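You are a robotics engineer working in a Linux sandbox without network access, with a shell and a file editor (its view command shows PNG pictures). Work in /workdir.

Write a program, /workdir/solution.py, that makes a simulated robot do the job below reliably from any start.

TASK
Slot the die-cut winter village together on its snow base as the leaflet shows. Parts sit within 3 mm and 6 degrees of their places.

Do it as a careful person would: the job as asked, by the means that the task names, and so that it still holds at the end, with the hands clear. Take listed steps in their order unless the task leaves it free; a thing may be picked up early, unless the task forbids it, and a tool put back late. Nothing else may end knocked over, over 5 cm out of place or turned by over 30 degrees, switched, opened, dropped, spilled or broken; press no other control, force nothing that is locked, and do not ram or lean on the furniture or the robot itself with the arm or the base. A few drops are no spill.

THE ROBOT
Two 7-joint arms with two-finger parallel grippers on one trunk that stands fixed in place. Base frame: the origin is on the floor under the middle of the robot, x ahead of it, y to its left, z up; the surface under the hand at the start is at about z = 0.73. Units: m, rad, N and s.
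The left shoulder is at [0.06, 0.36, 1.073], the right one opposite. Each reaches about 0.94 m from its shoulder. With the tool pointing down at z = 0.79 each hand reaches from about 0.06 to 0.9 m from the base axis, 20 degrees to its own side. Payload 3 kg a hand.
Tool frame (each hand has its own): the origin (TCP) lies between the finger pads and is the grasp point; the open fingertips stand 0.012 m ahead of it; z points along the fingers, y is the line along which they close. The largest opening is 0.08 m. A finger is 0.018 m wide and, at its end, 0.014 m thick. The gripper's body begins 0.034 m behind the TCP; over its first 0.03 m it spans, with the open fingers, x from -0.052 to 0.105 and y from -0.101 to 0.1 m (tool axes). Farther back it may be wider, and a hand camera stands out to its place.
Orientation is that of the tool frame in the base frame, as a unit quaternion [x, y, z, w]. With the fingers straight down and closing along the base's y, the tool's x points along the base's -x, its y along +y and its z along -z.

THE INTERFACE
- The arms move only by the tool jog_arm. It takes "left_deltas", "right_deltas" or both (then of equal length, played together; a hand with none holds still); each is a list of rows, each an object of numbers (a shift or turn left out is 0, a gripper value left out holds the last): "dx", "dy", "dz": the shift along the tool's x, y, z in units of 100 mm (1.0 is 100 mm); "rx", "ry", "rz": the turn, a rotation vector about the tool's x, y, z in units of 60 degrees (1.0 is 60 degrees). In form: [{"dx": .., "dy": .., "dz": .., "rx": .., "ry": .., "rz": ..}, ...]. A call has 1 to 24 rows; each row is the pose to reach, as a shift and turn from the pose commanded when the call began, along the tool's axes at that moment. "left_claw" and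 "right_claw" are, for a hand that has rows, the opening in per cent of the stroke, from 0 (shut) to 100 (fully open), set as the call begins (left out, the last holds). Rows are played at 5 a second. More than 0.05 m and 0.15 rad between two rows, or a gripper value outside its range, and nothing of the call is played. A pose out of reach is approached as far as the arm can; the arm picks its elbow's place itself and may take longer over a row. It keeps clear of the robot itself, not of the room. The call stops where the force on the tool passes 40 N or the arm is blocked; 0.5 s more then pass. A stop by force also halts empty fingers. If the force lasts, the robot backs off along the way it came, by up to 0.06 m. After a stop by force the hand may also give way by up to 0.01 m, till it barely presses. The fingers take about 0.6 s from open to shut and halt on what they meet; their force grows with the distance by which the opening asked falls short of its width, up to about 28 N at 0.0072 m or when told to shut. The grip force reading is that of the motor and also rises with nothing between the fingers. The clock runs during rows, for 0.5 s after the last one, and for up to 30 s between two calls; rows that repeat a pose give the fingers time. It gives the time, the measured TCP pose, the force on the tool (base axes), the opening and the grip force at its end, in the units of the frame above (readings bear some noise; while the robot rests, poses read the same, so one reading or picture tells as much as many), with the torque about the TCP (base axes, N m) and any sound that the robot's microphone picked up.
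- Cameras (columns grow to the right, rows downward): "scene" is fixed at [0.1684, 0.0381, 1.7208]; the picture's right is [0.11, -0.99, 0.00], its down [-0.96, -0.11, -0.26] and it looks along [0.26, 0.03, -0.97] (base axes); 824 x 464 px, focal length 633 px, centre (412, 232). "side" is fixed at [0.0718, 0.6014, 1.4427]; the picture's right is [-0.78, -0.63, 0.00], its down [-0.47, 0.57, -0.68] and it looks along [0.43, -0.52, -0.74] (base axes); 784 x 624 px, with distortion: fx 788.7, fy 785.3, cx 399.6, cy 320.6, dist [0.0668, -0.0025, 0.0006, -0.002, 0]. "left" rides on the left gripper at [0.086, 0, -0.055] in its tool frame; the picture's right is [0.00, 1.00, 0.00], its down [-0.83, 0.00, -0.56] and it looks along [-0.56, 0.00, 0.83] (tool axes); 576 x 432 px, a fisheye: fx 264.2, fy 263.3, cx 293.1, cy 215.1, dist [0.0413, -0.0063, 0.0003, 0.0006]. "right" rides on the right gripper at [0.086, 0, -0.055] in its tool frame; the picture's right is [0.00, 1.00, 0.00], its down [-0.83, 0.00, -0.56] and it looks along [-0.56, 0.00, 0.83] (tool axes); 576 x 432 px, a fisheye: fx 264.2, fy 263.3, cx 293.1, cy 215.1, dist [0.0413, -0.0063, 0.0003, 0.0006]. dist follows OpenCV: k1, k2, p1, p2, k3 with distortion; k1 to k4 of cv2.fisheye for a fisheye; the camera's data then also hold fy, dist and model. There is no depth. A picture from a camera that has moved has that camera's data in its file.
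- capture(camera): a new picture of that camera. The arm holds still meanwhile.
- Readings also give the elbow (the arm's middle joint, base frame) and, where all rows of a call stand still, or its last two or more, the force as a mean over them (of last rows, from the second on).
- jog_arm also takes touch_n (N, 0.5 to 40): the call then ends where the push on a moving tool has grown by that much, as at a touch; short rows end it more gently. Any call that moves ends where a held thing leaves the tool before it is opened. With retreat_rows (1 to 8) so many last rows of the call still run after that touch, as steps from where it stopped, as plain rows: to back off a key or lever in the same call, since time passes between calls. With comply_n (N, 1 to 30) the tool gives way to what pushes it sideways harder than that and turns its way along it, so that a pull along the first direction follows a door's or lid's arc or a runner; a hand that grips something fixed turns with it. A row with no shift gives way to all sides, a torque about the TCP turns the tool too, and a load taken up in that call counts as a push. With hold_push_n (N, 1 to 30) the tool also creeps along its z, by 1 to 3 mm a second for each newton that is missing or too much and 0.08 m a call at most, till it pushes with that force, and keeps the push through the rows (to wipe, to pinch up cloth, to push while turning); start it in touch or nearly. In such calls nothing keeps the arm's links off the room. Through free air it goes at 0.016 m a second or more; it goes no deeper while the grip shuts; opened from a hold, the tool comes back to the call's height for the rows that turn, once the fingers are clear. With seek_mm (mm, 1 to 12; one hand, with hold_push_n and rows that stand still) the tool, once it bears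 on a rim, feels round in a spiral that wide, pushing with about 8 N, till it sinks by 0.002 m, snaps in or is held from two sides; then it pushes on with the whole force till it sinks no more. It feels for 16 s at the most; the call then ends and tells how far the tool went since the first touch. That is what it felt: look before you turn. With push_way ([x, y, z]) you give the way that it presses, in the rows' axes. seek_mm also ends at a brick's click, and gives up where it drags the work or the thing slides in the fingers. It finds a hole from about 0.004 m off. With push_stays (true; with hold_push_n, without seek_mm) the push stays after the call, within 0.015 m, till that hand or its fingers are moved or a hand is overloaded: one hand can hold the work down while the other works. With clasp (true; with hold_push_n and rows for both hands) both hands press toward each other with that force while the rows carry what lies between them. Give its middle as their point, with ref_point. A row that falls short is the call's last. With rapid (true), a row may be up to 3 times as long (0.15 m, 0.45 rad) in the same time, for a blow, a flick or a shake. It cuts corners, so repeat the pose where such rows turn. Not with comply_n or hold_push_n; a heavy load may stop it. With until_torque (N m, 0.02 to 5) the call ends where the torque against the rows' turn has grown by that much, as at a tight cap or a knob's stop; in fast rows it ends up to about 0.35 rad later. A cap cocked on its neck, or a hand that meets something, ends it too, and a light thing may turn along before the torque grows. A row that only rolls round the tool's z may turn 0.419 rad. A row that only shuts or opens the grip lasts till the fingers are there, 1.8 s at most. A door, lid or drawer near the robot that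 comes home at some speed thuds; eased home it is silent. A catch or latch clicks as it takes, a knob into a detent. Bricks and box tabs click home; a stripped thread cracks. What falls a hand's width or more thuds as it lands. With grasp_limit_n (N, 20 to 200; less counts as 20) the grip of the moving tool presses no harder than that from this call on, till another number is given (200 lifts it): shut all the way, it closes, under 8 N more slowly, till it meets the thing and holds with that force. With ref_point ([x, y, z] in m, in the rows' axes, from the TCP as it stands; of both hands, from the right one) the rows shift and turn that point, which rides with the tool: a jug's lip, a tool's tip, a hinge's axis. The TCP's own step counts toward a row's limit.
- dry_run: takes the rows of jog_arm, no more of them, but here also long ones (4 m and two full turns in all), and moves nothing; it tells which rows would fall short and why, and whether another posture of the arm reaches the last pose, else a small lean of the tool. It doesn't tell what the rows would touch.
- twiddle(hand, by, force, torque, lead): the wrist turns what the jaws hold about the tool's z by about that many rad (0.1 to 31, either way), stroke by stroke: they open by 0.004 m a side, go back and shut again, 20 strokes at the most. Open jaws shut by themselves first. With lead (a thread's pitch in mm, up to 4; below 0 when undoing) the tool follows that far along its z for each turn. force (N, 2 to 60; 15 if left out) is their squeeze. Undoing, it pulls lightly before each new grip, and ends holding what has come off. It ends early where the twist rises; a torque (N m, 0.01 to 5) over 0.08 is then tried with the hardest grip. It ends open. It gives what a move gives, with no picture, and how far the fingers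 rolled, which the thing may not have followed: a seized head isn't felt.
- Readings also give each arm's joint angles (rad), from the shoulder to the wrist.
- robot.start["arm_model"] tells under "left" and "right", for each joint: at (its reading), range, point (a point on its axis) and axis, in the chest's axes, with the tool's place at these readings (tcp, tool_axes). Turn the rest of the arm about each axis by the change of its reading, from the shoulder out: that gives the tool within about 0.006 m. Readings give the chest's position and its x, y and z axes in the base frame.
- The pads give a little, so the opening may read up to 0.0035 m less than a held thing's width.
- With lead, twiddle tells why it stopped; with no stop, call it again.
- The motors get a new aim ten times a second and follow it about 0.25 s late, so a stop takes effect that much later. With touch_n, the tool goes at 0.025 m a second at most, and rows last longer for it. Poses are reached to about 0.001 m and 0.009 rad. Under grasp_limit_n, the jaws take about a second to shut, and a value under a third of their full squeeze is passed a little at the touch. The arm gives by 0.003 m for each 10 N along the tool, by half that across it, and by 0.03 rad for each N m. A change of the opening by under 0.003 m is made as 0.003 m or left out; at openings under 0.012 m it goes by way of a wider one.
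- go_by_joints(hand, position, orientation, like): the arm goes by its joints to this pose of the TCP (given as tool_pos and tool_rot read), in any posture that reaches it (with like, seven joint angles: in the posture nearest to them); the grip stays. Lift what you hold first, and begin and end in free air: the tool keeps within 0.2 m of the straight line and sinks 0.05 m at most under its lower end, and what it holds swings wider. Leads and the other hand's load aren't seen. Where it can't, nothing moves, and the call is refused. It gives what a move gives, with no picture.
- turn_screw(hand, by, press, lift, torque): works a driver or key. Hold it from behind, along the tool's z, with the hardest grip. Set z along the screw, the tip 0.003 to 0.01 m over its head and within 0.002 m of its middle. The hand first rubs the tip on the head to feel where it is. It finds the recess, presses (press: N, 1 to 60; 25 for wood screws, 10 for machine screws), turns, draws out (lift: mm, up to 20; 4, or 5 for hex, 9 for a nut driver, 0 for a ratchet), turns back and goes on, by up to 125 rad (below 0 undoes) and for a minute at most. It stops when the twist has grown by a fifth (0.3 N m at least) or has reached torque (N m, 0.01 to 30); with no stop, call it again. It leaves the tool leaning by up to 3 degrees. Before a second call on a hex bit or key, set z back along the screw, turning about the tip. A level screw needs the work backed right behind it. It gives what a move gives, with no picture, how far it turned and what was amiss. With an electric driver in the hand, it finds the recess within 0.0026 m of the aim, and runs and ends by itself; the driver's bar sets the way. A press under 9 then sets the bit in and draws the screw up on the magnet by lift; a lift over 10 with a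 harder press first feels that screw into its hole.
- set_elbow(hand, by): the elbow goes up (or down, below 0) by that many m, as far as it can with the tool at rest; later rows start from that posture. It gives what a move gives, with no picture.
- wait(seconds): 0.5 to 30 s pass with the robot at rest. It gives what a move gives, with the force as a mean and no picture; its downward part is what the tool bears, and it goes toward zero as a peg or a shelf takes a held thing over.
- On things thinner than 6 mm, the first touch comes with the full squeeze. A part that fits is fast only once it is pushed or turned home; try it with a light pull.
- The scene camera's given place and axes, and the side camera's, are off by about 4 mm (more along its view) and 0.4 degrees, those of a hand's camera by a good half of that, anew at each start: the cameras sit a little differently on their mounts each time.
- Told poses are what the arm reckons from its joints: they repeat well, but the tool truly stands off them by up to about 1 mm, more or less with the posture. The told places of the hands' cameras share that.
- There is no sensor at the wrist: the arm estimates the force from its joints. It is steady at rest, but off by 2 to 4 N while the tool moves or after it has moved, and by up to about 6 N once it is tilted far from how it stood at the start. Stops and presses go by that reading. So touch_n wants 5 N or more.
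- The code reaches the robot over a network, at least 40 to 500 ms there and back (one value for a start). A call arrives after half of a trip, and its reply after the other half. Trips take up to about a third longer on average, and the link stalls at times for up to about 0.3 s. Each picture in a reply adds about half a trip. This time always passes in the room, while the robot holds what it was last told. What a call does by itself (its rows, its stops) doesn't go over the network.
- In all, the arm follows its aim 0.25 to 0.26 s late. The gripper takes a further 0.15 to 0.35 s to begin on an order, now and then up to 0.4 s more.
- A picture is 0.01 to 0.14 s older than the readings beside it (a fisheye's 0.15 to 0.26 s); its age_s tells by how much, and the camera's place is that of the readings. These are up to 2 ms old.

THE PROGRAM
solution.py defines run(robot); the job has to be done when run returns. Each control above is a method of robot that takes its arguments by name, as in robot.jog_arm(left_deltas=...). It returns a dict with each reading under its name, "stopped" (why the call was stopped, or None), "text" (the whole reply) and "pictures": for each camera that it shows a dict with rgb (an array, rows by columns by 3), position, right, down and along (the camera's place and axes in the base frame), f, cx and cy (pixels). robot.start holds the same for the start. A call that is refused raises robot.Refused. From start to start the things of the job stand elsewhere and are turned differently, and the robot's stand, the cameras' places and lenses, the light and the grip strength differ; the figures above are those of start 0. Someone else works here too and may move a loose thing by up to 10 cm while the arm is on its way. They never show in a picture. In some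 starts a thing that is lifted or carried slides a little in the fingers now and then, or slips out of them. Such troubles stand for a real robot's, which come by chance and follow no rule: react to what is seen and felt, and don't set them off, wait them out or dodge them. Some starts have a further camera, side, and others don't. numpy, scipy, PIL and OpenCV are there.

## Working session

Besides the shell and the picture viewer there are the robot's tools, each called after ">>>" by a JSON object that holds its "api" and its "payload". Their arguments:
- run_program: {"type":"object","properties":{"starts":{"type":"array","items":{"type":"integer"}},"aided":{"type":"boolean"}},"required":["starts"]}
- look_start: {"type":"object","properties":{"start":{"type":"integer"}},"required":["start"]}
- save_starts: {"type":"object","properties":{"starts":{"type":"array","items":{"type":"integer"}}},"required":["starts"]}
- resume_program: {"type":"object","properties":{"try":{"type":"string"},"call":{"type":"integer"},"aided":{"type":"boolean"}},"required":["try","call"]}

Start 0 reads:
t: 0.0
left_tool_pos: [0.5812, 0.3409, 0.9891]
left_tool_rot: [0.0, 1.0, 0.0, 0.0]
left_wrist_force: [0.0, 0.0, 0.0]
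left_moment: [0.0, 0.0, 0.0]
left_width: 0.0801
left_gripper_force: 0.0
left_joint angles: [0.042, 0.024, -0.005, 2.265, 0.0, 0.852, 0.037]
left_elbow: [0.15, 0.3569, 1.3869]
right_tool_pos: [0.5145, -0.2543, 1.0043]
right_tool_rot: [0.0, 1.0, 0.0, -0.001]
right_wrist_force: [0.0, 0.0, 0.0]
right_moment: [0.0, 0.0, 0.0]
right_width: 0.0801
right_gripper_force: 0.0
right_joint angles: [0.126, -0.154, 0.103, 2.429, 0.021, 0.867, 0.213]
right_elbow: [0.091, -0.348, 1.3979]
chest position: [0.0002, -0.0001, 1.0731]
chest axes: [[1.0, 0.0, 0.0], [0.0, 1.0, 0.0], [0.0, 0.0, 1.0]]
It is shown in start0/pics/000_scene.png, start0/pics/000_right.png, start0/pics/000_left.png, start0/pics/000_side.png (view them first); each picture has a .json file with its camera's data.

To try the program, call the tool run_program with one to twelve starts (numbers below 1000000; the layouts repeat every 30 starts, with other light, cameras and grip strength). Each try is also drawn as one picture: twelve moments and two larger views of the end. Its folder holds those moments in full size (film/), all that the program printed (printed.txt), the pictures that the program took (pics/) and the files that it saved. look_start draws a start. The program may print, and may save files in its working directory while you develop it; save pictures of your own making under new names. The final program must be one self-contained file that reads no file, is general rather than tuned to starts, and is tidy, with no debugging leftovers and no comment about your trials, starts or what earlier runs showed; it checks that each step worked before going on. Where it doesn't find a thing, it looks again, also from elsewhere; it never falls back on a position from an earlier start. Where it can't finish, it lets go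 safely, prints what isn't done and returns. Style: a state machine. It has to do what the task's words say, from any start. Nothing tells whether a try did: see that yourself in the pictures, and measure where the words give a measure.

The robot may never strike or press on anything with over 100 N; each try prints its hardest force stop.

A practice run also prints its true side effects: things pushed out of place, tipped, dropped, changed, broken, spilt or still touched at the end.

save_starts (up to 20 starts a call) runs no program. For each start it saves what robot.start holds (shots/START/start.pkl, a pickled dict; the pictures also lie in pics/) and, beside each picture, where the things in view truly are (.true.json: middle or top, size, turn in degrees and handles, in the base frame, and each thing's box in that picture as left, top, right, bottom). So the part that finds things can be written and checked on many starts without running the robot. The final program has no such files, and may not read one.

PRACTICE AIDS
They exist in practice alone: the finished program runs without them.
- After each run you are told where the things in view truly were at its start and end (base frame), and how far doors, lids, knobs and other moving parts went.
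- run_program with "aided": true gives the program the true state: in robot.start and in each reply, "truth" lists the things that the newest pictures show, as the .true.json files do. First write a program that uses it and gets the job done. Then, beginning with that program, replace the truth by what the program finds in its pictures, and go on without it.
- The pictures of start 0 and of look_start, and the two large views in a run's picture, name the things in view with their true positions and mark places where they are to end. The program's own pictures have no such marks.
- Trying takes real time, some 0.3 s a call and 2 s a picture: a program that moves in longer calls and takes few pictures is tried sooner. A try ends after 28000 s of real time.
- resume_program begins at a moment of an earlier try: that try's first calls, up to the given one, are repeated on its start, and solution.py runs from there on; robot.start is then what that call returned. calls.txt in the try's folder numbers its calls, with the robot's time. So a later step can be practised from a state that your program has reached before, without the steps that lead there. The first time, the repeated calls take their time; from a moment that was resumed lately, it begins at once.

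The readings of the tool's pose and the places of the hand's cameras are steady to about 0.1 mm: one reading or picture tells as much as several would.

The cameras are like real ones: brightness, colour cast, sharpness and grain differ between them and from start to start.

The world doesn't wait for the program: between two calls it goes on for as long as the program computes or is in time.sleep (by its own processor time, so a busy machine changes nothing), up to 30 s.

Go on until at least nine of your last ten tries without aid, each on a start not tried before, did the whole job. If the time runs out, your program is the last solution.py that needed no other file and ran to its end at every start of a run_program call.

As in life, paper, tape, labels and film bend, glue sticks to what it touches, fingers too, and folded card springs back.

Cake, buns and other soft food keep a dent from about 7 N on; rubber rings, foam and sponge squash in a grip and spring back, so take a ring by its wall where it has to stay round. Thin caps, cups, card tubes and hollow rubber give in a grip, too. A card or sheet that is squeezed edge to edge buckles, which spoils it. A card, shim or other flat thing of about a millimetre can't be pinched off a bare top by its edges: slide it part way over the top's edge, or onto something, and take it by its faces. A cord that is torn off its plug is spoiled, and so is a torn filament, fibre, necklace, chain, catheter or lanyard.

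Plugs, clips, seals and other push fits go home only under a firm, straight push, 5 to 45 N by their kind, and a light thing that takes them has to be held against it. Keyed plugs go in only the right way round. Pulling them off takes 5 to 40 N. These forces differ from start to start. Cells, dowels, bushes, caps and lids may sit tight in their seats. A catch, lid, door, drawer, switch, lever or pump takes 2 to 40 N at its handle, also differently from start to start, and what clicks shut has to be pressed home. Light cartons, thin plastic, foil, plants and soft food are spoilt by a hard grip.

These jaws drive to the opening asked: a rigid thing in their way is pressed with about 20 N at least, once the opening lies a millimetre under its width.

```bash
cd /workdir; ls -laR . | head -60; for f in start0/pics/*.json; do echo $f; cat $f; echo; done; nproc; free -g; python3 -c "import cv2, numpy, scipy; print(cv2.__version__, numpy.__version__, scipy.__version__)"
```

```text
.:
total 16
drwxr-xr-x  4 agent agent 4096 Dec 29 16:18 .
drwxr-xr-x 22 root  root  4096 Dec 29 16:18 ..
drwxr-xr-x  2 agent agent 4096 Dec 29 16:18 pics
drwxr-xr-x  3 agent agent 4096 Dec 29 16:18 start0

./pics:
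total 8
drwxr-xr-x 2 agent agent 4096 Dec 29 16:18 .
drwxr-xr-x 4 agent agent 4096 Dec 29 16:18 ..

./start0:
total 12
drwxr-xr-x 3 agent agent 4096 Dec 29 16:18 .
drwxr-xr-x 4 agent agent 4096 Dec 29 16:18 ..
drwxr-xr-x 2 agent agent 4096 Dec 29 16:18 pics

./start0/pics:
total 1996
drwxr-xr-x 2 agent agent   4096 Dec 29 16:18 .
drwxr-xr-x 3 agent agent   4096 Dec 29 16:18 ..
-rw-r--r-- 1 agent agent    270 Jan  1  1970 000_left.json
-rw-r--r-- 1 agent agent 415465 Jan  1  1970 000_left.png
-rw-r--r-- 1 agent agent    272 Jan  1  1970 000_right.json
-rw-r--r-- 1 agent agent 345023 Jan  1  1970 000_right.png
-rw-r--r-- 1 agent agent    197 Jan  1  1970 000_scene.json
-rw-r--r-- 1 agent agent 506467 Jan  1  1970 000_scene.png
-rw-r--r-- 1 agent agent    275 Jan  1  1970 000_side.json
-rw-r--r-- 1 agent agent 743966 Jan  1  1970 000_side.png
start0/pics/000_left.json
{"position": [0.4948, 0.3402, 1.0439], "right": [-0.0007, 1.0, 0.0008], "down": [0.8269, 0.0001, 0.5623], "along": [0.5623, 0.001, -0.8269], "f": 264.2, "cx": 293.1, "cy": 215.1, "fy": 263.3, "dist": [0.0413, -0.0063, 0.0003, 0.0006], "model": "fisheye", "age_s": 0.235}
start0/pics/000_right.json
{"position": [0.4289, -0.2537, 1.0587], "right": [-0.0004, 1.0, 0.0002], "down": [0.8283, 0.0003, 0.5604], "along": [0.5604, 0.0005, -0.8283], "f": 264.2, "cx": 293.1, "cy": 215.1, "fy": 263.3, "dist": [0.0413, -0.0063, 0.0003, 0.0006], "model": "fisheye", "age_s": 0.176}
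start0/pics/000_scene.json
{"position": [0.1684, 0.0381, 1.7208], "right": [0.1113, -0.9938, 0.0], "down": [-0.9603, -0.1075, -0.2576], "along": [0.256, 0.0287, -0.9663], "f": 633.2, "cx": 412.0, "cy": 232.0, "age_s": 0.107}
start0/pics/000_side.json
{"position": [0.0718, 0.6014, 1.4427], "right": [-0.775, -0.6319, 0.0], "down": [-0.4662, 0.5718, -0.675], "along": [0.4266, -0.5232, -0.7378], "f": 788.7, "cx": 399.6, "cy": 320.6, "fy": 785.3, "dist": [0.0668, -0.0025, 0.0006, -0.002, 0], "model": "radial", "age_s": 0.122}
2
               total        used        free      shared  buff/cache   available
Mem:               3           0           3           0           0           3
Swap:              0           0           0
4.12.0 2.3.5 1.16.1
```

View /workdir/start0/pics/000_scene.png

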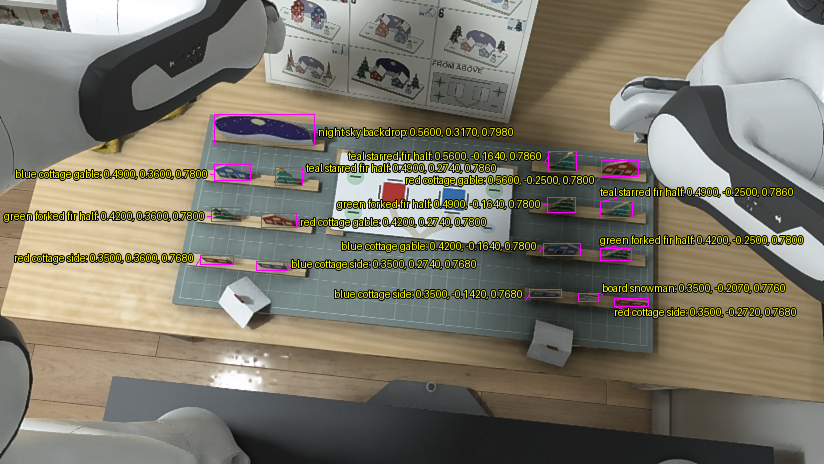

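View /workdir/start0/pics/000_right.png

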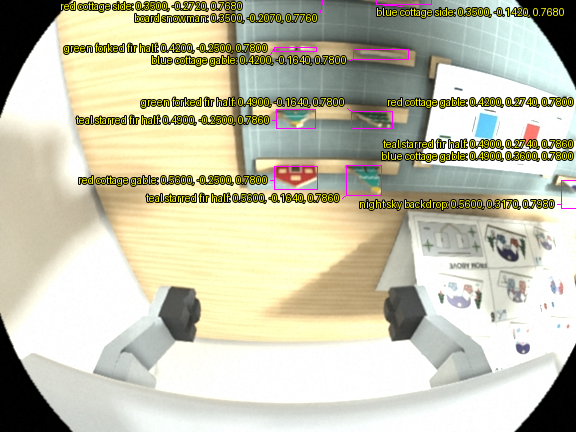

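View /workdir/start0/pics/000_left.png

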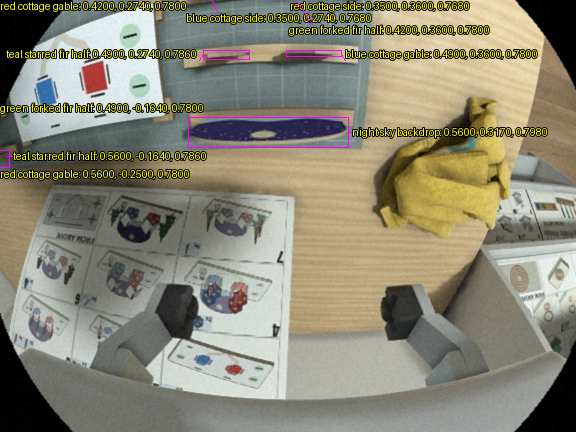

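View /workdir/start0/pics/000_side.png

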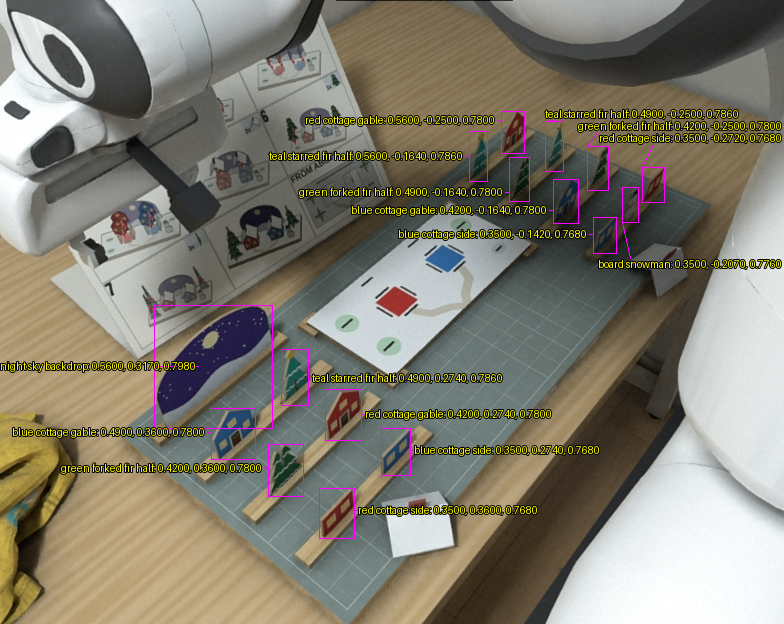

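>>> {"api": "save_starts", "payload": {"starts": [0,1,2,3,4,5,6,7,8,9,10,11]}}

```text
shots/0: start.pkl, pics/000_scene.true.json, pics/000_right.true.json, pics/000_left.true.json, pics/000_side.true.json
shots/1: start.pkl, pics/000_scene.true.json, pics/000_right.true.json, pics/000_left.true.json, pics/000_side.true.json
shots/2: start.pkl, pics/000_scene.true.json, pics/000_right.true.json, pics/000_left.true.json, pics/000_side.true.json
shots/3: start.pkl, pics/000_scene.true.json, pics/000_right.true.json, pics/000_left.true.json, pics/000_side.true.json
shots/4: start.pkl, pics/000_scene.true.json, pics/000_right.true.json, pics/000_left.true.json, pics/000_side.true.json
shots/5: start.pkl, pics/000_scene.true.json, pics/000_right.true.json, pics/000_left.true.json, pics/000_side.true.json
shots/6: start.pkl, pics/000_scene.true.json, pics/000_right.true.json, pics/000_left.true.json, pics/000_side.true.json
shots/7: start.pkl, pics/000_scene.true.json, pics/000_right.true.json, pics/000_left.true.json, pics/000_side.true.json
shots/8: start.pkl, pics/000_scene.true.json, pics/000_right.true.json, pics/000_left.true.json, pics/000_side.true.json
shots/9: start.pkl, pics/000_scene.true.json, pics/000_right.true.json, pics/000_left.true.json, pics/000_side.true.json
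shots/10: start.pkl, pics/000_scene.true.json, pics/000_right.true.json, pics/000_left.true.json, pics/000_side.true.json
shots/11: start.pkl, pics/000_scene.true.json, pics/000_right.true.json, pics/000_left.true.json, pics/000_side.true.json
```

```bash
cd /workdir; ls -la shots/0 shots/0/pics; cat shots/0/pics/000_scene.true.json; echo; python3 -c "
import pickle
s=pickle.load(open('shots/0/start.pkl','rb'))
for k,v in s.items():
    if k=='pictures':
        for c,p in v.items(): print(c,{a:(b if a!='rgb' else b.shape) for a,b in p.items()})
    else: print(k,':',v)
"
```

```text
shots/0:
total 4032
drwxr-xr-x  3 agent agent    4096 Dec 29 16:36 .
drwxr-xr-x 14 agent agent    4096 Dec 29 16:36 ..
drwxr-xr-x  2 agent agent    4096 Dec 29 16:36 pics
-rw-r--r--  1 agent agent 4112993 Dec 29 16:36 start.pkl

shots/0/pics:
total 1972
drwxr-xr-x 2 agent agent   4096 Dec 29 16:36 .
drwxr-xr-x 3 agent agent   4096 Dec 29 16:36 ..
-rw-r--r-- 1 agent agent    270 Jan  1  1970 000_left.json
-rw-r--r-- 1 agent agent 414901 Jan  1  1970 000_left.png
-rw-r--r-- 1 agent agent   2707 Jan  1  1970 000_left.true.json
-rw-r--r-- 1 agent agent    272 Jan  1  1970 000_right.json
-rw-r--r-- 1 agent agent 331564 Jan  1  1970 000_right.png
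-rw-r--r-- 1 agent agent   2795 Jan  1  1970 000_right.true.json
-rw-r--r-- 1 agent agent    197 Jan  1  1970 000_scene.json
-rw-r--r-- 1 agent agent 487480 Jan  1  1970 000_scene.png
-rw-r--r-- 1 agent agent   2889 Jan  1  1970 000_scene.true.json
-rw-r--r-- 1 agent agent    275 Jan  1  1970 000_side.json
-rw-r--r-- 1 agent agent 735046 Jan  1  1970 000_side.png
-rw-r--r-- 1 agent agent   2889 Jan  1  1970 000_side.true.json
{"time_s": 0.0, "things": [{"name": "night sky backdrop", "centre": [0.56, 0.317, 0.798], "size": [0.15, 0.003, 0.1], "yaw": -90.0, "tilt": 0, "foot_top_z": [0.747, 0.848], "box": [214, 114, 314, 145]}, {"name": "red cottage side", "centre": [0.35, 0.36, 0.768], "size": [0.041, 0.003, 0.041], "yaw": -90.0, "tilt": 0, "foot_top_z": [0.747, 0.788], "box": [200, 255, 233, 264]}, {"name": "red cottage gable", "centre": [0.42, 0.274, 0.78], "size": [0.048, 0.003, 0.064], "yaw": -90.0, "tilt": 0, "foot_top_z": [0.747, 0.812], "box": [261, 213, 296, 227]}, {"name": "red cottage side", "centre": [0.35, -0.272, 0.768], "size": [0.041, 0.003, 0.041], "yaw": -90.0, "tilt": 0, "foot_top_z": [0.747, 0.788], "box": [614, 298, 648, 306]}, {"name": "red cottage gable", "centre": [0.56, -0.25, 0.78], "size": [0.048, 0.003, 0.064], "yaw": -90.0, "tilt": 0, "foot_top_z": [0.747, 0.812], "box": [601, 160, 638, 176]}, {"name": "blue cottage side", "centre": [0.35, 0.274, 0.768], "size": [0.041, 0.003, 0.041], "yaw": -90.0, "tilt": 0, "foot_top_z": [0.747, 0.788], "box": [256, 261, 287, 270]}, {"name": "blue cottage gable", "centre": [0.49, 0.36, 0.78], "size": [0.048, 0.003, 0.064], "yaw": -90.0, "tilt": 0, "foot_top_z": [0.747, 0.812], "box": [214, 164, 250, 180]}, {"name": "blue cottage side", "centre": [0.35, -0.142, 0.768], "size": [0.041, 0.003, 0.041], "yaw": -90.0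, "tilt": 0, "foot_top_z": [0.747, 0.788], "box": [529, 289, 561, 297]}, {"name": "blue cottage gable", "centre": [0.42, -0.164, 0.78], "size": [0.048, 0.003, 0.064], "yaw": -90.0, "tilt": 0, "foot_top_z": [0.747, 0.812], "box": [543, 243, 580, 255]}, {"name": "green forked fir half", "centre": [0.42, 0.36, 0.78], "size": [0.044, 0.003, 0.064], "yaw": -90.0, "tilt": 0, "foot_top_z": [0.747, 0.812], "box": [211, 207, 241, 221]}, {"name": "teal starred fir half", "centre": [0.49, 0.274, 0.786], "size": [0.044, 0.003, 0.078], "yaw": -90.0, "tilt": 0, "foot_top_z": [0.747, 0.825], "box": [275, 167, 302, 185]}, {"name": "green forked fir half", "centre": [0.49, -0.164, 0.78], "size": [0.044, 0.003, 0.064], "yaw": -90.0, "tilt": 0, "foot_top_z": [0.747, 0.812], "box": [547, 197, 575, 212]}, {"name": "teal starred fir half", "centre": [0.56, -0.164, 0.786], "size": [0.044, 0.003, 0.078], "yaw": -90.0, "tilt": 0, "foot_top_z": [0.747, 0.825], "box": [548, 151, 576, 171]}, {"name": "green forked fir half", "centre": [0.42, -0.25, 0.78], "size": [0.044, 0.003, 0.064], "yaw": -90.0, "tilt": 0, "foot_top_z": [0.747, 0.812], "box": [600, 248, 631, 260]}, {"name": "teal starred fir half", "centre": [0.49, -0.25, 0.786], "size": [0.044, 0.003, 0.078], "yaw": -90.0, "tilt": 0, "foot_top_z": [0.747, 0.825], "box": [600, 201, 632, 217]}, {"name": "board snowman", "centre": [0.35, -0.207, 0.776], "size": [0.026, 0.003, 0.056], "yaw": -90.0, "tilt": 0, "foot_top_z": [0.747, 0.804], "box": [578, 293, 598, 301]}]}
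stopped : None
text : t: 0.0
left_tool_pos: [0.5812, 0.3409, 0.9891]
left_tool_rot: [0.0, 1.0, 0.0, 0.0]
left_wrist_force: [0.0, 0.0, 0.0]
left_moment: [0.0, 0.0, 0.0]
left_width: 0.0801
left_gripper_force: 0.0
left_joint angles: [0.042, 0.024, -0.005, 2.265, 0.0, 0.852, 0.037]
left_elbow: [0.15, 0.3569, 1.3869]
right_tool_pos: [0.5145, -0.2543, 1.0043]
right_tool_rot: [0.0, 1.0, 0.0, -0.001]
right_wrist_force: [0.0, 0.0, 0.0]
right_moment: [0.0, 0.0, 0.0]
right_width: 0.0801
right_gripper_force: 0.0
right_joint angles: [0.126, -0.154, 0.103, 2.429, 0.021, 0.867, 0.213]
right_elbow: [0.091, -0.348, 1.3979]
chest position: [0.0002, -0.0001, 1.0731]
chest axes: [[1.0, 0.0, 0.0], [0.0, 1.0, 0.0], [0.0, 0.0, 1.0]]
t : 0.0
left_tool_pos : [0.5812, 0.3409, 0.9891]
left_tool_rot : [0.0, 1.0, 0.0, 0.0]
left_wrist_force : [0.0, 0.0, 0.0]
left_moment : [0.0, 0.0, 0.0]
left_width : 0.0801
left_gripper_force : 0.0
left_joint angles : [0.042, 0.024, -0.005, 2.265, 0.0, 0.852, 0.037]
left_elbow : [0.15, 0.3569, 1.3869]
right_tool_pos : [0.5145, -0.2543, 1.0043]
right_tool_rot : [0.0, 1.0, 0.0, -0.001]
right_wrist_force : [0.0, 0.0, 0.0]
right_moment : [0.0, 0.0, 0.0]
right_width : 0.0801
right_gripper_force : 0.0
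right_joint angles : [0.126, -0.154, 0.103, 2.429, 0.021, 0.867, 0.213]
right_elbow : [0.091, -0.348, 1.3979]
chest position : [0.0002, -0.0001, 1.0731]
chest axes : [[1.0, 0.0, 0.0], [0.0, 1.0, 0.0], [0.0, 0.0, 1.0]]
scene {'position': array([0.1684, 0.0381, 1.7208]), 'right': array([ 0.1113, -0.9938,  0.    ]), 'down': array([-0.9603, -0.1075, -0.2576]), 'along': array([ 0.256 ,  0.0287, -0.9663]), 'f': 633.2, 'cx': 412.0, 'cy': 232.0, 'age_s': 0.107, 'rgb': (464, 824, 3)}
right {'position': array([ 0.4289, -0.2537,  1.0587]), 'right': array([-4.e-04,  1.e+00,  2.e-04]), 'down': array([8.283e-01, 3.000e-04, 5.604e-01]), 'along': array([ 5.604e-01,  5.000e-04, -8.283e-01]), 'f': 264.2, 'cx': 293.1, 'cy': 215.1, 'fy': 263.3, 'dist': array([ 0.0413, -0.0063,  0.0003,  0.0006]), 'model': 'fisheye', 'age_s': 0.176, 'rgb': (432, 576, 3)}
left {'position': array([0.4948, 0.3402, 1.0439]), 'right': array([-7.e-04,  1.e+00,  8.e-04]), 'down': array([8.269e-01, 1.000e-04, 5.623e-01]), 'along': array([ 0.5623,  0.001 , -0.8269]), 'f': 264.2, 'cx': 293.1, 'cy': 215.1, 'fy': 263.3, 'dist': array([ 0.0413, -0.0063,  0.0003,  0.0006]), 'model': 'fisheye', 'age_s': 0.235, 'rgb': (432, 576, 3)}
side {'position': array([0.0718, 0.6014, 1.4427]), 'right': array([-0.775 , -0.6319,  0.    ]), 'down': array([-0.4662,  0.5718, -0.675 ]), 'along': array([ 0.4266, -0.5232, -0.7378]), 'f': 788.7, 'cx': 399.6, 'cy': 320.6, 'fy': 785.3, 'dist': array([ 0.0668, -0.0025,  0.0006, -0.002 ,  0.    ]), 'model': 'radial', 'age_s': 0.122, 'rgb': (624, 784, 3)}
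arm_model : {'left': {'at': [0.04241, 0.02496, -0.00559, 2.26474, 0.0, 0.85242, 0.03752], 'range': [[-2.86234, 2.86234], [-1.72788, 1.72788], [-2.86234, 2.86234], [0.10472, 3.03687], [-2.86234, 2.86234], [-0.57596, 3.12414], [-3.64774, 2.07694]], 'point': [[0.06, 0.36, 0.0], [0.06, 0.36, 0.0], [0.0679, 0.3597, 0.3159], [0.1503, 0.3566, 0.3138], [0.4934, 0.344, 0.1231], [0.4934, 0.344, 0.1231], [0.5813, 0.3408, 0.0161]], 'axis': [[0.0, 0.0, -1.0], [0.0424, 0.9991, 0.0], [-0.0249, 0.0011, -0.9997], [0.0368, 0.9993, 0.0001], [-0.7521, 0.0276, 0.6585], [0.0367, 0.9993, 0.0001], [0.0004, -0.0001, 1.0]], 'slides': [False, False, False, False, False, False, False], 'tcp': [0.5812, 0.3408, -0.0839], 'tool_axes': [[-1.0, -0.0008, 0.0004], [-0.0008, 1.0, 0.0001], [-0.0004, 0.0001, -1.0]]}, 'right': {'at': [0.12531, -0.15359, 0.10228, 2.42985, 0.02077, 0.86708, 0.21223], 'range': [[-2.86234, 2.86234], [-1.72788, 1.72788], [-2.86234, 2.86234], [0.10472, 3.03687], [-2.86234, 2.86234], [-0.57596, 3.12414], [-3.64774, 2.07694]], 'point': [[0.06, -0.36, 0.0], [0.06, -0.36, 0.0], [0.012, -0.366, 0.3123], [0.0914, -0.3476, 0.3248], [0.429, -0.2728, 0.1384], [0.429, -0.2728, 0.1384], [0.5147, -0.2542, 0.0312]], 'axis': [[0.0, 0.0, 1.0], [-0.125, 0.9922, 0.0], [-0.1518, -0.0191, 0.9882], [-0.2244, 0.9744, -0.0156], [0.7437, 0.1609, -0.6489], [-0.2112, 0.9774, 0.0002], [-0.0024, -0.0003, -1.0]], 'slides': [False, False, False, False, False, False, False], 'tcp': [0.5145, -0.2543, -0.0688], 'tool_axes': [[-1.0, -0.0006, 0.0024], [-0.0006, 1.0, -0.0003], [-0.0024, -0.0003, -1.0]]}}
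```

>>> {"api": "save_starts", "payload": {"starts": [12,13,14,15,16,17,18,19,20,21,22,23,24,25,26,27,28,29]}}

```text
shots/12: start.pkl, pics/000_scene.true.json, pics/000_right.true.json, pics/000_left.true.json, pics/000_side.true.json
shots/13: start.pkl, pics/000_scene.true.json, pics/000_right.true.json, pics/000_left.true.json, pics/000_side.true.json
shots/14: start.pkl, pics/000_scene.true.json, pics/000_right.true.json, pics/000_left.true.json, pics/000_side.true.json
shots/15: start.pkl, pics/000_scene.true.json, pics/000_right.true.json, pics/000_left.true.json, pics/000_side.true.json
shots/16: start.pkl, pics/000_scene.true.json, pics/000_right.true.json, pics/000_left.true.json, pics/000_side.true.json
shots/17: start.pkl, pics/000_scene.true.json, pics/000_right.true.json, pics/000_left.true.json, pics/000_side.true.json
shots/18: start.pkl, pics/000_scene.true.json, pics/000_right.true.json, pics/000_left.true.json, pics/000_side.true.json
shots/19: start.pkl, pics/000_scene.true.json, pics/000_right.true.json, pics/000_left.true.json, pics/000_side.true.json
shots/20: start.pkl, pics/000_scene.true.json, pics/000_right.true.json, pics/000_left.true.json, pics/000_side.true.json
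shots/21: start.pkl, pics/000_scene.true.json, pics/000_right.true.json, pics/000_left.true.json, pics/000_side.true.json
shots/22: start.pkl, pics/000_scene.true.json, pics/000_right.true.json, pics/000_left.true.json, pics/000_side.true.json
shots/23: start.pkl, pics/000_scene.true.json, pics/000_right.true.json, pics/000_left.true.json, pics/000_side.true.json
shots/24: start.pkl, pics/000_scene.true.json, pics/000_right.true.json, pics/000_left.true.json, pics/000_side.true.json
shots/25: start.pkl, pics/000_scene.true.json, pics/000_right.true.json, pics/000_left.true.json, pics/000_side.true.json
shots/26: start.pkl, pics/000_scene.true.json, pics/000_right.true.json, pics/000_left.true.json, pics/000_side.true.json
shots/27: start.pkl, pics/000_scene.true.json, pics/000_right.true.json, pics/000_left.true.json, pics/000_side.true.json
shots/28: start.pkl, pics/000_scene.true.json, pics/000_right.true.json, pics/000_left.true.json, pics/000_side.true.json
shots/29: start.pkl, pics/000_scene.true.json, pics/000_right.true.json, pics/000_left.true.json, pics/000_side.true.json
```

```bash
cd /workdir; mkdir -p v; cat > util_montage.py <<'E'
import sys, cv2, numpy as np
def montage(ims, cols, labels=None):
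    h=max(i.shape[0] for i in ims); w=max(i.shape[1] for i in ims)
    rows=(len(ims)+cols-1)//cols
    M=np.zeros((rows*h,cols*w,3),np.uint8)
    for k,i in enumerate(ims):
        if i.ndim==2: i=cv2.cvtColor(i,cv2.COLOR_GRAY2BGR)
        i=np.ascontiguousarray(i).copy()
        if labels: cv2.putText(i,str(labels[k]),(3,14),0,0.5,(0,255,255),1)
        M[(k//cols)*h:(k//cols)*h+i.shape[0],(k%cols)*w:(k%cols)*w+i.shape[1]]=i
    return M
E
python3 -c "
from util_montage import *
ims=[cv2.imread(f'shots/{s}/pics/000_scene.png') for s in range(1,7)]
cv2.imwrite('v/a.png',montage(ims,2,list(range(1,7))))
im=cv2.imread('shots/0/pics/000_side.png')
cv2.imwrite('v/b.png',cv2.resize(im,None,fx=2,fy=2,interpolation=cv2.INTER_CUBIC))
"
python3 -c "
import json
for s in range(30):
    T=json.load(open(f'shots/{s}/pics/000_scene.true.json'))['things']
    print(s,len(T),' '.join(''.join(w[0] for w in t['name'].split())+':%d,%d,%d,%d'%(t['centre'][0]*1000,t['centre'][1]*1000,t['foot_top_z'][0]*1000,t['yaw']) for t in T))
" | cut -c1-420 | head -14
```

```text
0 16 nsb:560,317,747,-90 rcs:350,360,747,-90 rcg:420,274,747,-90 rcs:350,-272,747,-90 rcg:560,-250,747,-90 bcs:350,274,747,-90 bcg:490,360,747,-90 bcs:350,-142,747,-90 bcg:420,-164,747,-90 gffh:420,360,747,-90 tsfh:490,274,747,-90 gffh:490,-164,747,-90 tsfh:560,-164,747,-90 gffh:420,-250,747,-90 tsfh:490,-250,747,-90 bs:350,-207,747,-90
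1 16 nsb:560,267,747,-90 rcs:350,310,747,-90 rcg:420,224,747,-90 rcs:350,-322,747,-90 rcg:560,-300,747,-90 bcs:350,224,747,-90 bcg:490,310,747,-90 bcs:350,-192,747,-90 bcg:420,-214,747,-90 gffh:420,310,747,-90 tsfh:490,224,747,-90 gffh:490,-214,747,-90 tsfh:560,-214,747,-90 gffh:420,-300,747,-90 tsfh:490,-300,747,-90 bs:350,-257,747,-90
2 16 nsb:660,267,747,-90 rcs:450,310,747,-90 rcg:520,224,747,-90 rcs:450,-322,747,-90 rcg:660,-300,747,-90 bcs:450,224,747,-90 bcg:590,310,747,-90 bcs:450,-192,747,-90 bcg:520,-214,747,-90 gffh:520,310,747,-90 tsfh:590,224,747,-90 gffh:590,-214,747,-90 tsfh:660,-214,747,-90 gffh:520,-300,747,-90 tsfh:590,-300,747,-90 bs:450,-257,747,-90
3 16 nsb:610,267,747,-90 rcs:400,310,747,-90 rcg:470,224,747,-90 rcs:400,-322,747,-90 rcg:610,-300,747,-90 bcs:400,224,747,-90 bcg:540,310,747,-90 bcs:400,-192,747,-90 bcg:470,-214,747,-90 gffh:470,310,747,-90 tsfh:540,224,747,-90 gffh:540,-214,747,-90 tsfh:610,-214,747,-90 gffh:470,-300,747,-90 tsfh:540,-300,747,-90 bs:400,-257,747,-90
4 16 nsb:560,267,747,-90 rcs:350,310,747,-90 rcg:420,224,747,-90 rcs:350,-322,747,-90 rcg:560,-300,747,-90 bcs:350,224,747,-90 bcg:490,310,747,-90 bcs:350,-192,747,-90 bcg:420,-214,747,-90 gffh:420,310,747,-90 tsfh:490,224,747,-90 gffh:490,-214,747,-90 tsfh:560,-214,747,-90 gffh:420,-300,747,-90 tsfh:490,-300,747,-90 bs:350,-257,747,-90
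5 16 nsb:560,367,747,-90 rcs:350,410,747,-90 rcg:420,324,747,-90 rcs:350,-222,747,-90 rcg:560,-200,747,-90 bcs:350,324,747,-90 bcg:490,410,747,-90 bcs:350,-92,747,-90 bcg:420,-114,747,-90 gffh:420,410,747,-90 tsfh:490,324,747,-90 gffh:490,-114,747,-90 tsfh:560,-114,747,-90 gffh:420,-200,747,-90 tsfh:490,-200,747,-90 bs:350,-157,747,-90
6 16 nsb:610,317,747,-90 rcs:400,360,747,-90 rcg:470,274,747,-90 rcs:400,-272,747,-90 rcg:610,-250,747,-90 bcs:400,274,747,-90 bcg:540,360,747,-90 bcs:400,-142,747,-90 bcg:470,-164,747,-90 gffh:470,360,747,-90 tsfh:540,274,747,-90 gffh:540,-164,747,-90 tsfh:610,-164,747,-90 gffh:470,-250,747,-90 tsfh:540,-250,747,-90 bs:400,-207,747,-90
7 16 nsb:710,167,747,-90 rcs:500,210,747,-90 rcg:570,124,747,-90 rcs:500,-422,747,-90 rcg:710,-400,747,-90 bcs:500,124,747,-90 bcg:640,210,747,-90 bcs:500,-292,747,-90 bcg:570,-314,747,-90 gffh:570,210,747,-90 tsfh:640,124,747,-90 gffh:640,-314,747,-90 tsfh:710,-314,747,-90 gffh:570,-400,747,-90 tsfh:640,-400,747,-90 bs:500,-357,747,-90
8 16 nsb:610,317,747,-90 rcs:400,360,747,-90 rcg:470,274,747,-90 rcs:400,-272,747,-90 rcg:610,-250,747,-90 bcs:400,274,747,-90 bcg:540,360,747,-90 bcs:400,-142,747,-90 bcg:470,-164,747,-90 gffh:470,360,747,-90 tsfh:540,274,747,-90 gffh:540,-164,747,-90 tsfh:610,-164,747,-90 gffh:470,-250,747,-90 tsfh:540,-250,747,-90 bs:400,-207,747,-90
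9 16 nsb:560,267,747,-90 rcs:350,310,747,-90 rcg:420,224,747,-90 rcs:350,-322,747,-90 rcg:560,-300,747,-90 bcs:350,224,747,-90 bcg:490,310,747,-90 bcs:350,-192,747,-90 bcg:420,-214,747,-90 gffh:420,310,747,-90 tsfh:490,224,747,-90 gffh:490,-214,747,-90 tsfh:560,-214,747,-90 gffh:420,-300,747,-90 tsfh:490,-300,747,-90 bs:350,-257,747,-90
10 16 nsb:660,217,747,-90 rcs:450,260,747,-90 rcg:520,174,747,-90 rcs:450,-372,747,-90 rcg:660,-350,747,-90 bcs:450,174,747,-90 bcg:590,260,747,-90 bcs:450,-242,747,-90 bcg:520,-264,747,-90 gffh:520,260,747,-90 tsfh:590,174,747,-90 gffh:590,-264,747,-90 tsfh:660,-264,747,-90 gffh:520,-350,747,-90 tsfh:590,-350,747,-90 bs:450,-307,747,-90
11 16 nsb:610,267,747,-90 rcs:400,310,747,-90 rcg:470,224,747,-90 rcs:400,-322,747,-90 rcg:610,-300,747,-90 bcs:400,224,747,-90 bcg:540,310,747,-90 bcs:400,-192,747,-90 bcg:470,-214,747,-90 gffh:470,310,747,-90 tsfh:540,224,747,-90 gffh:540,-214,747,-90 tsfh:610,-214,747,-90 gffh:470,-300,747,-90 tsfh:540,-300,747,-90 bs:400,-257,747,-90
12 16 nsb:560,317,747,-90 rcs:350,360,747,-90 rcg:420,274,747,-90 rcs:350,-272,747,-90 rcg:560,-250,747,-90 bcs:350,274,747,-90 bcg:490,360,747,-90 bcs:350,-142,747,-90 bcg:420,-164,747,-90 gffh:420,360,747,-90 tsfh:490,274,747,-90 gffh:490,-164,747,-90 tsfh:560,-164,747,-90 gffh:420,-250,747,-90 tsfh:490,-250,747,-90 bs:350,-207,747,-90
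13 16 nsb:560,267,747,-90 rcs:350,310,747,-90 rcg:420,224,747,-90 rcs:350,-322,747,-90 rcg:560,-300,747,-90 bcs:350,224,747,-90 bcg:490,310,747,-90 bcs:350,-192,747,-90 bcg:420,-214,747,-90 gffh:420,310,747,-90 tsfh:490,224,747,-90 gffh:490,-214,747,-90 tsfh:560,-214,747,-90 gffh:420,-300,747,-90 tsfh:490,-300,747,-90 bs:350,-257,747,-90
```

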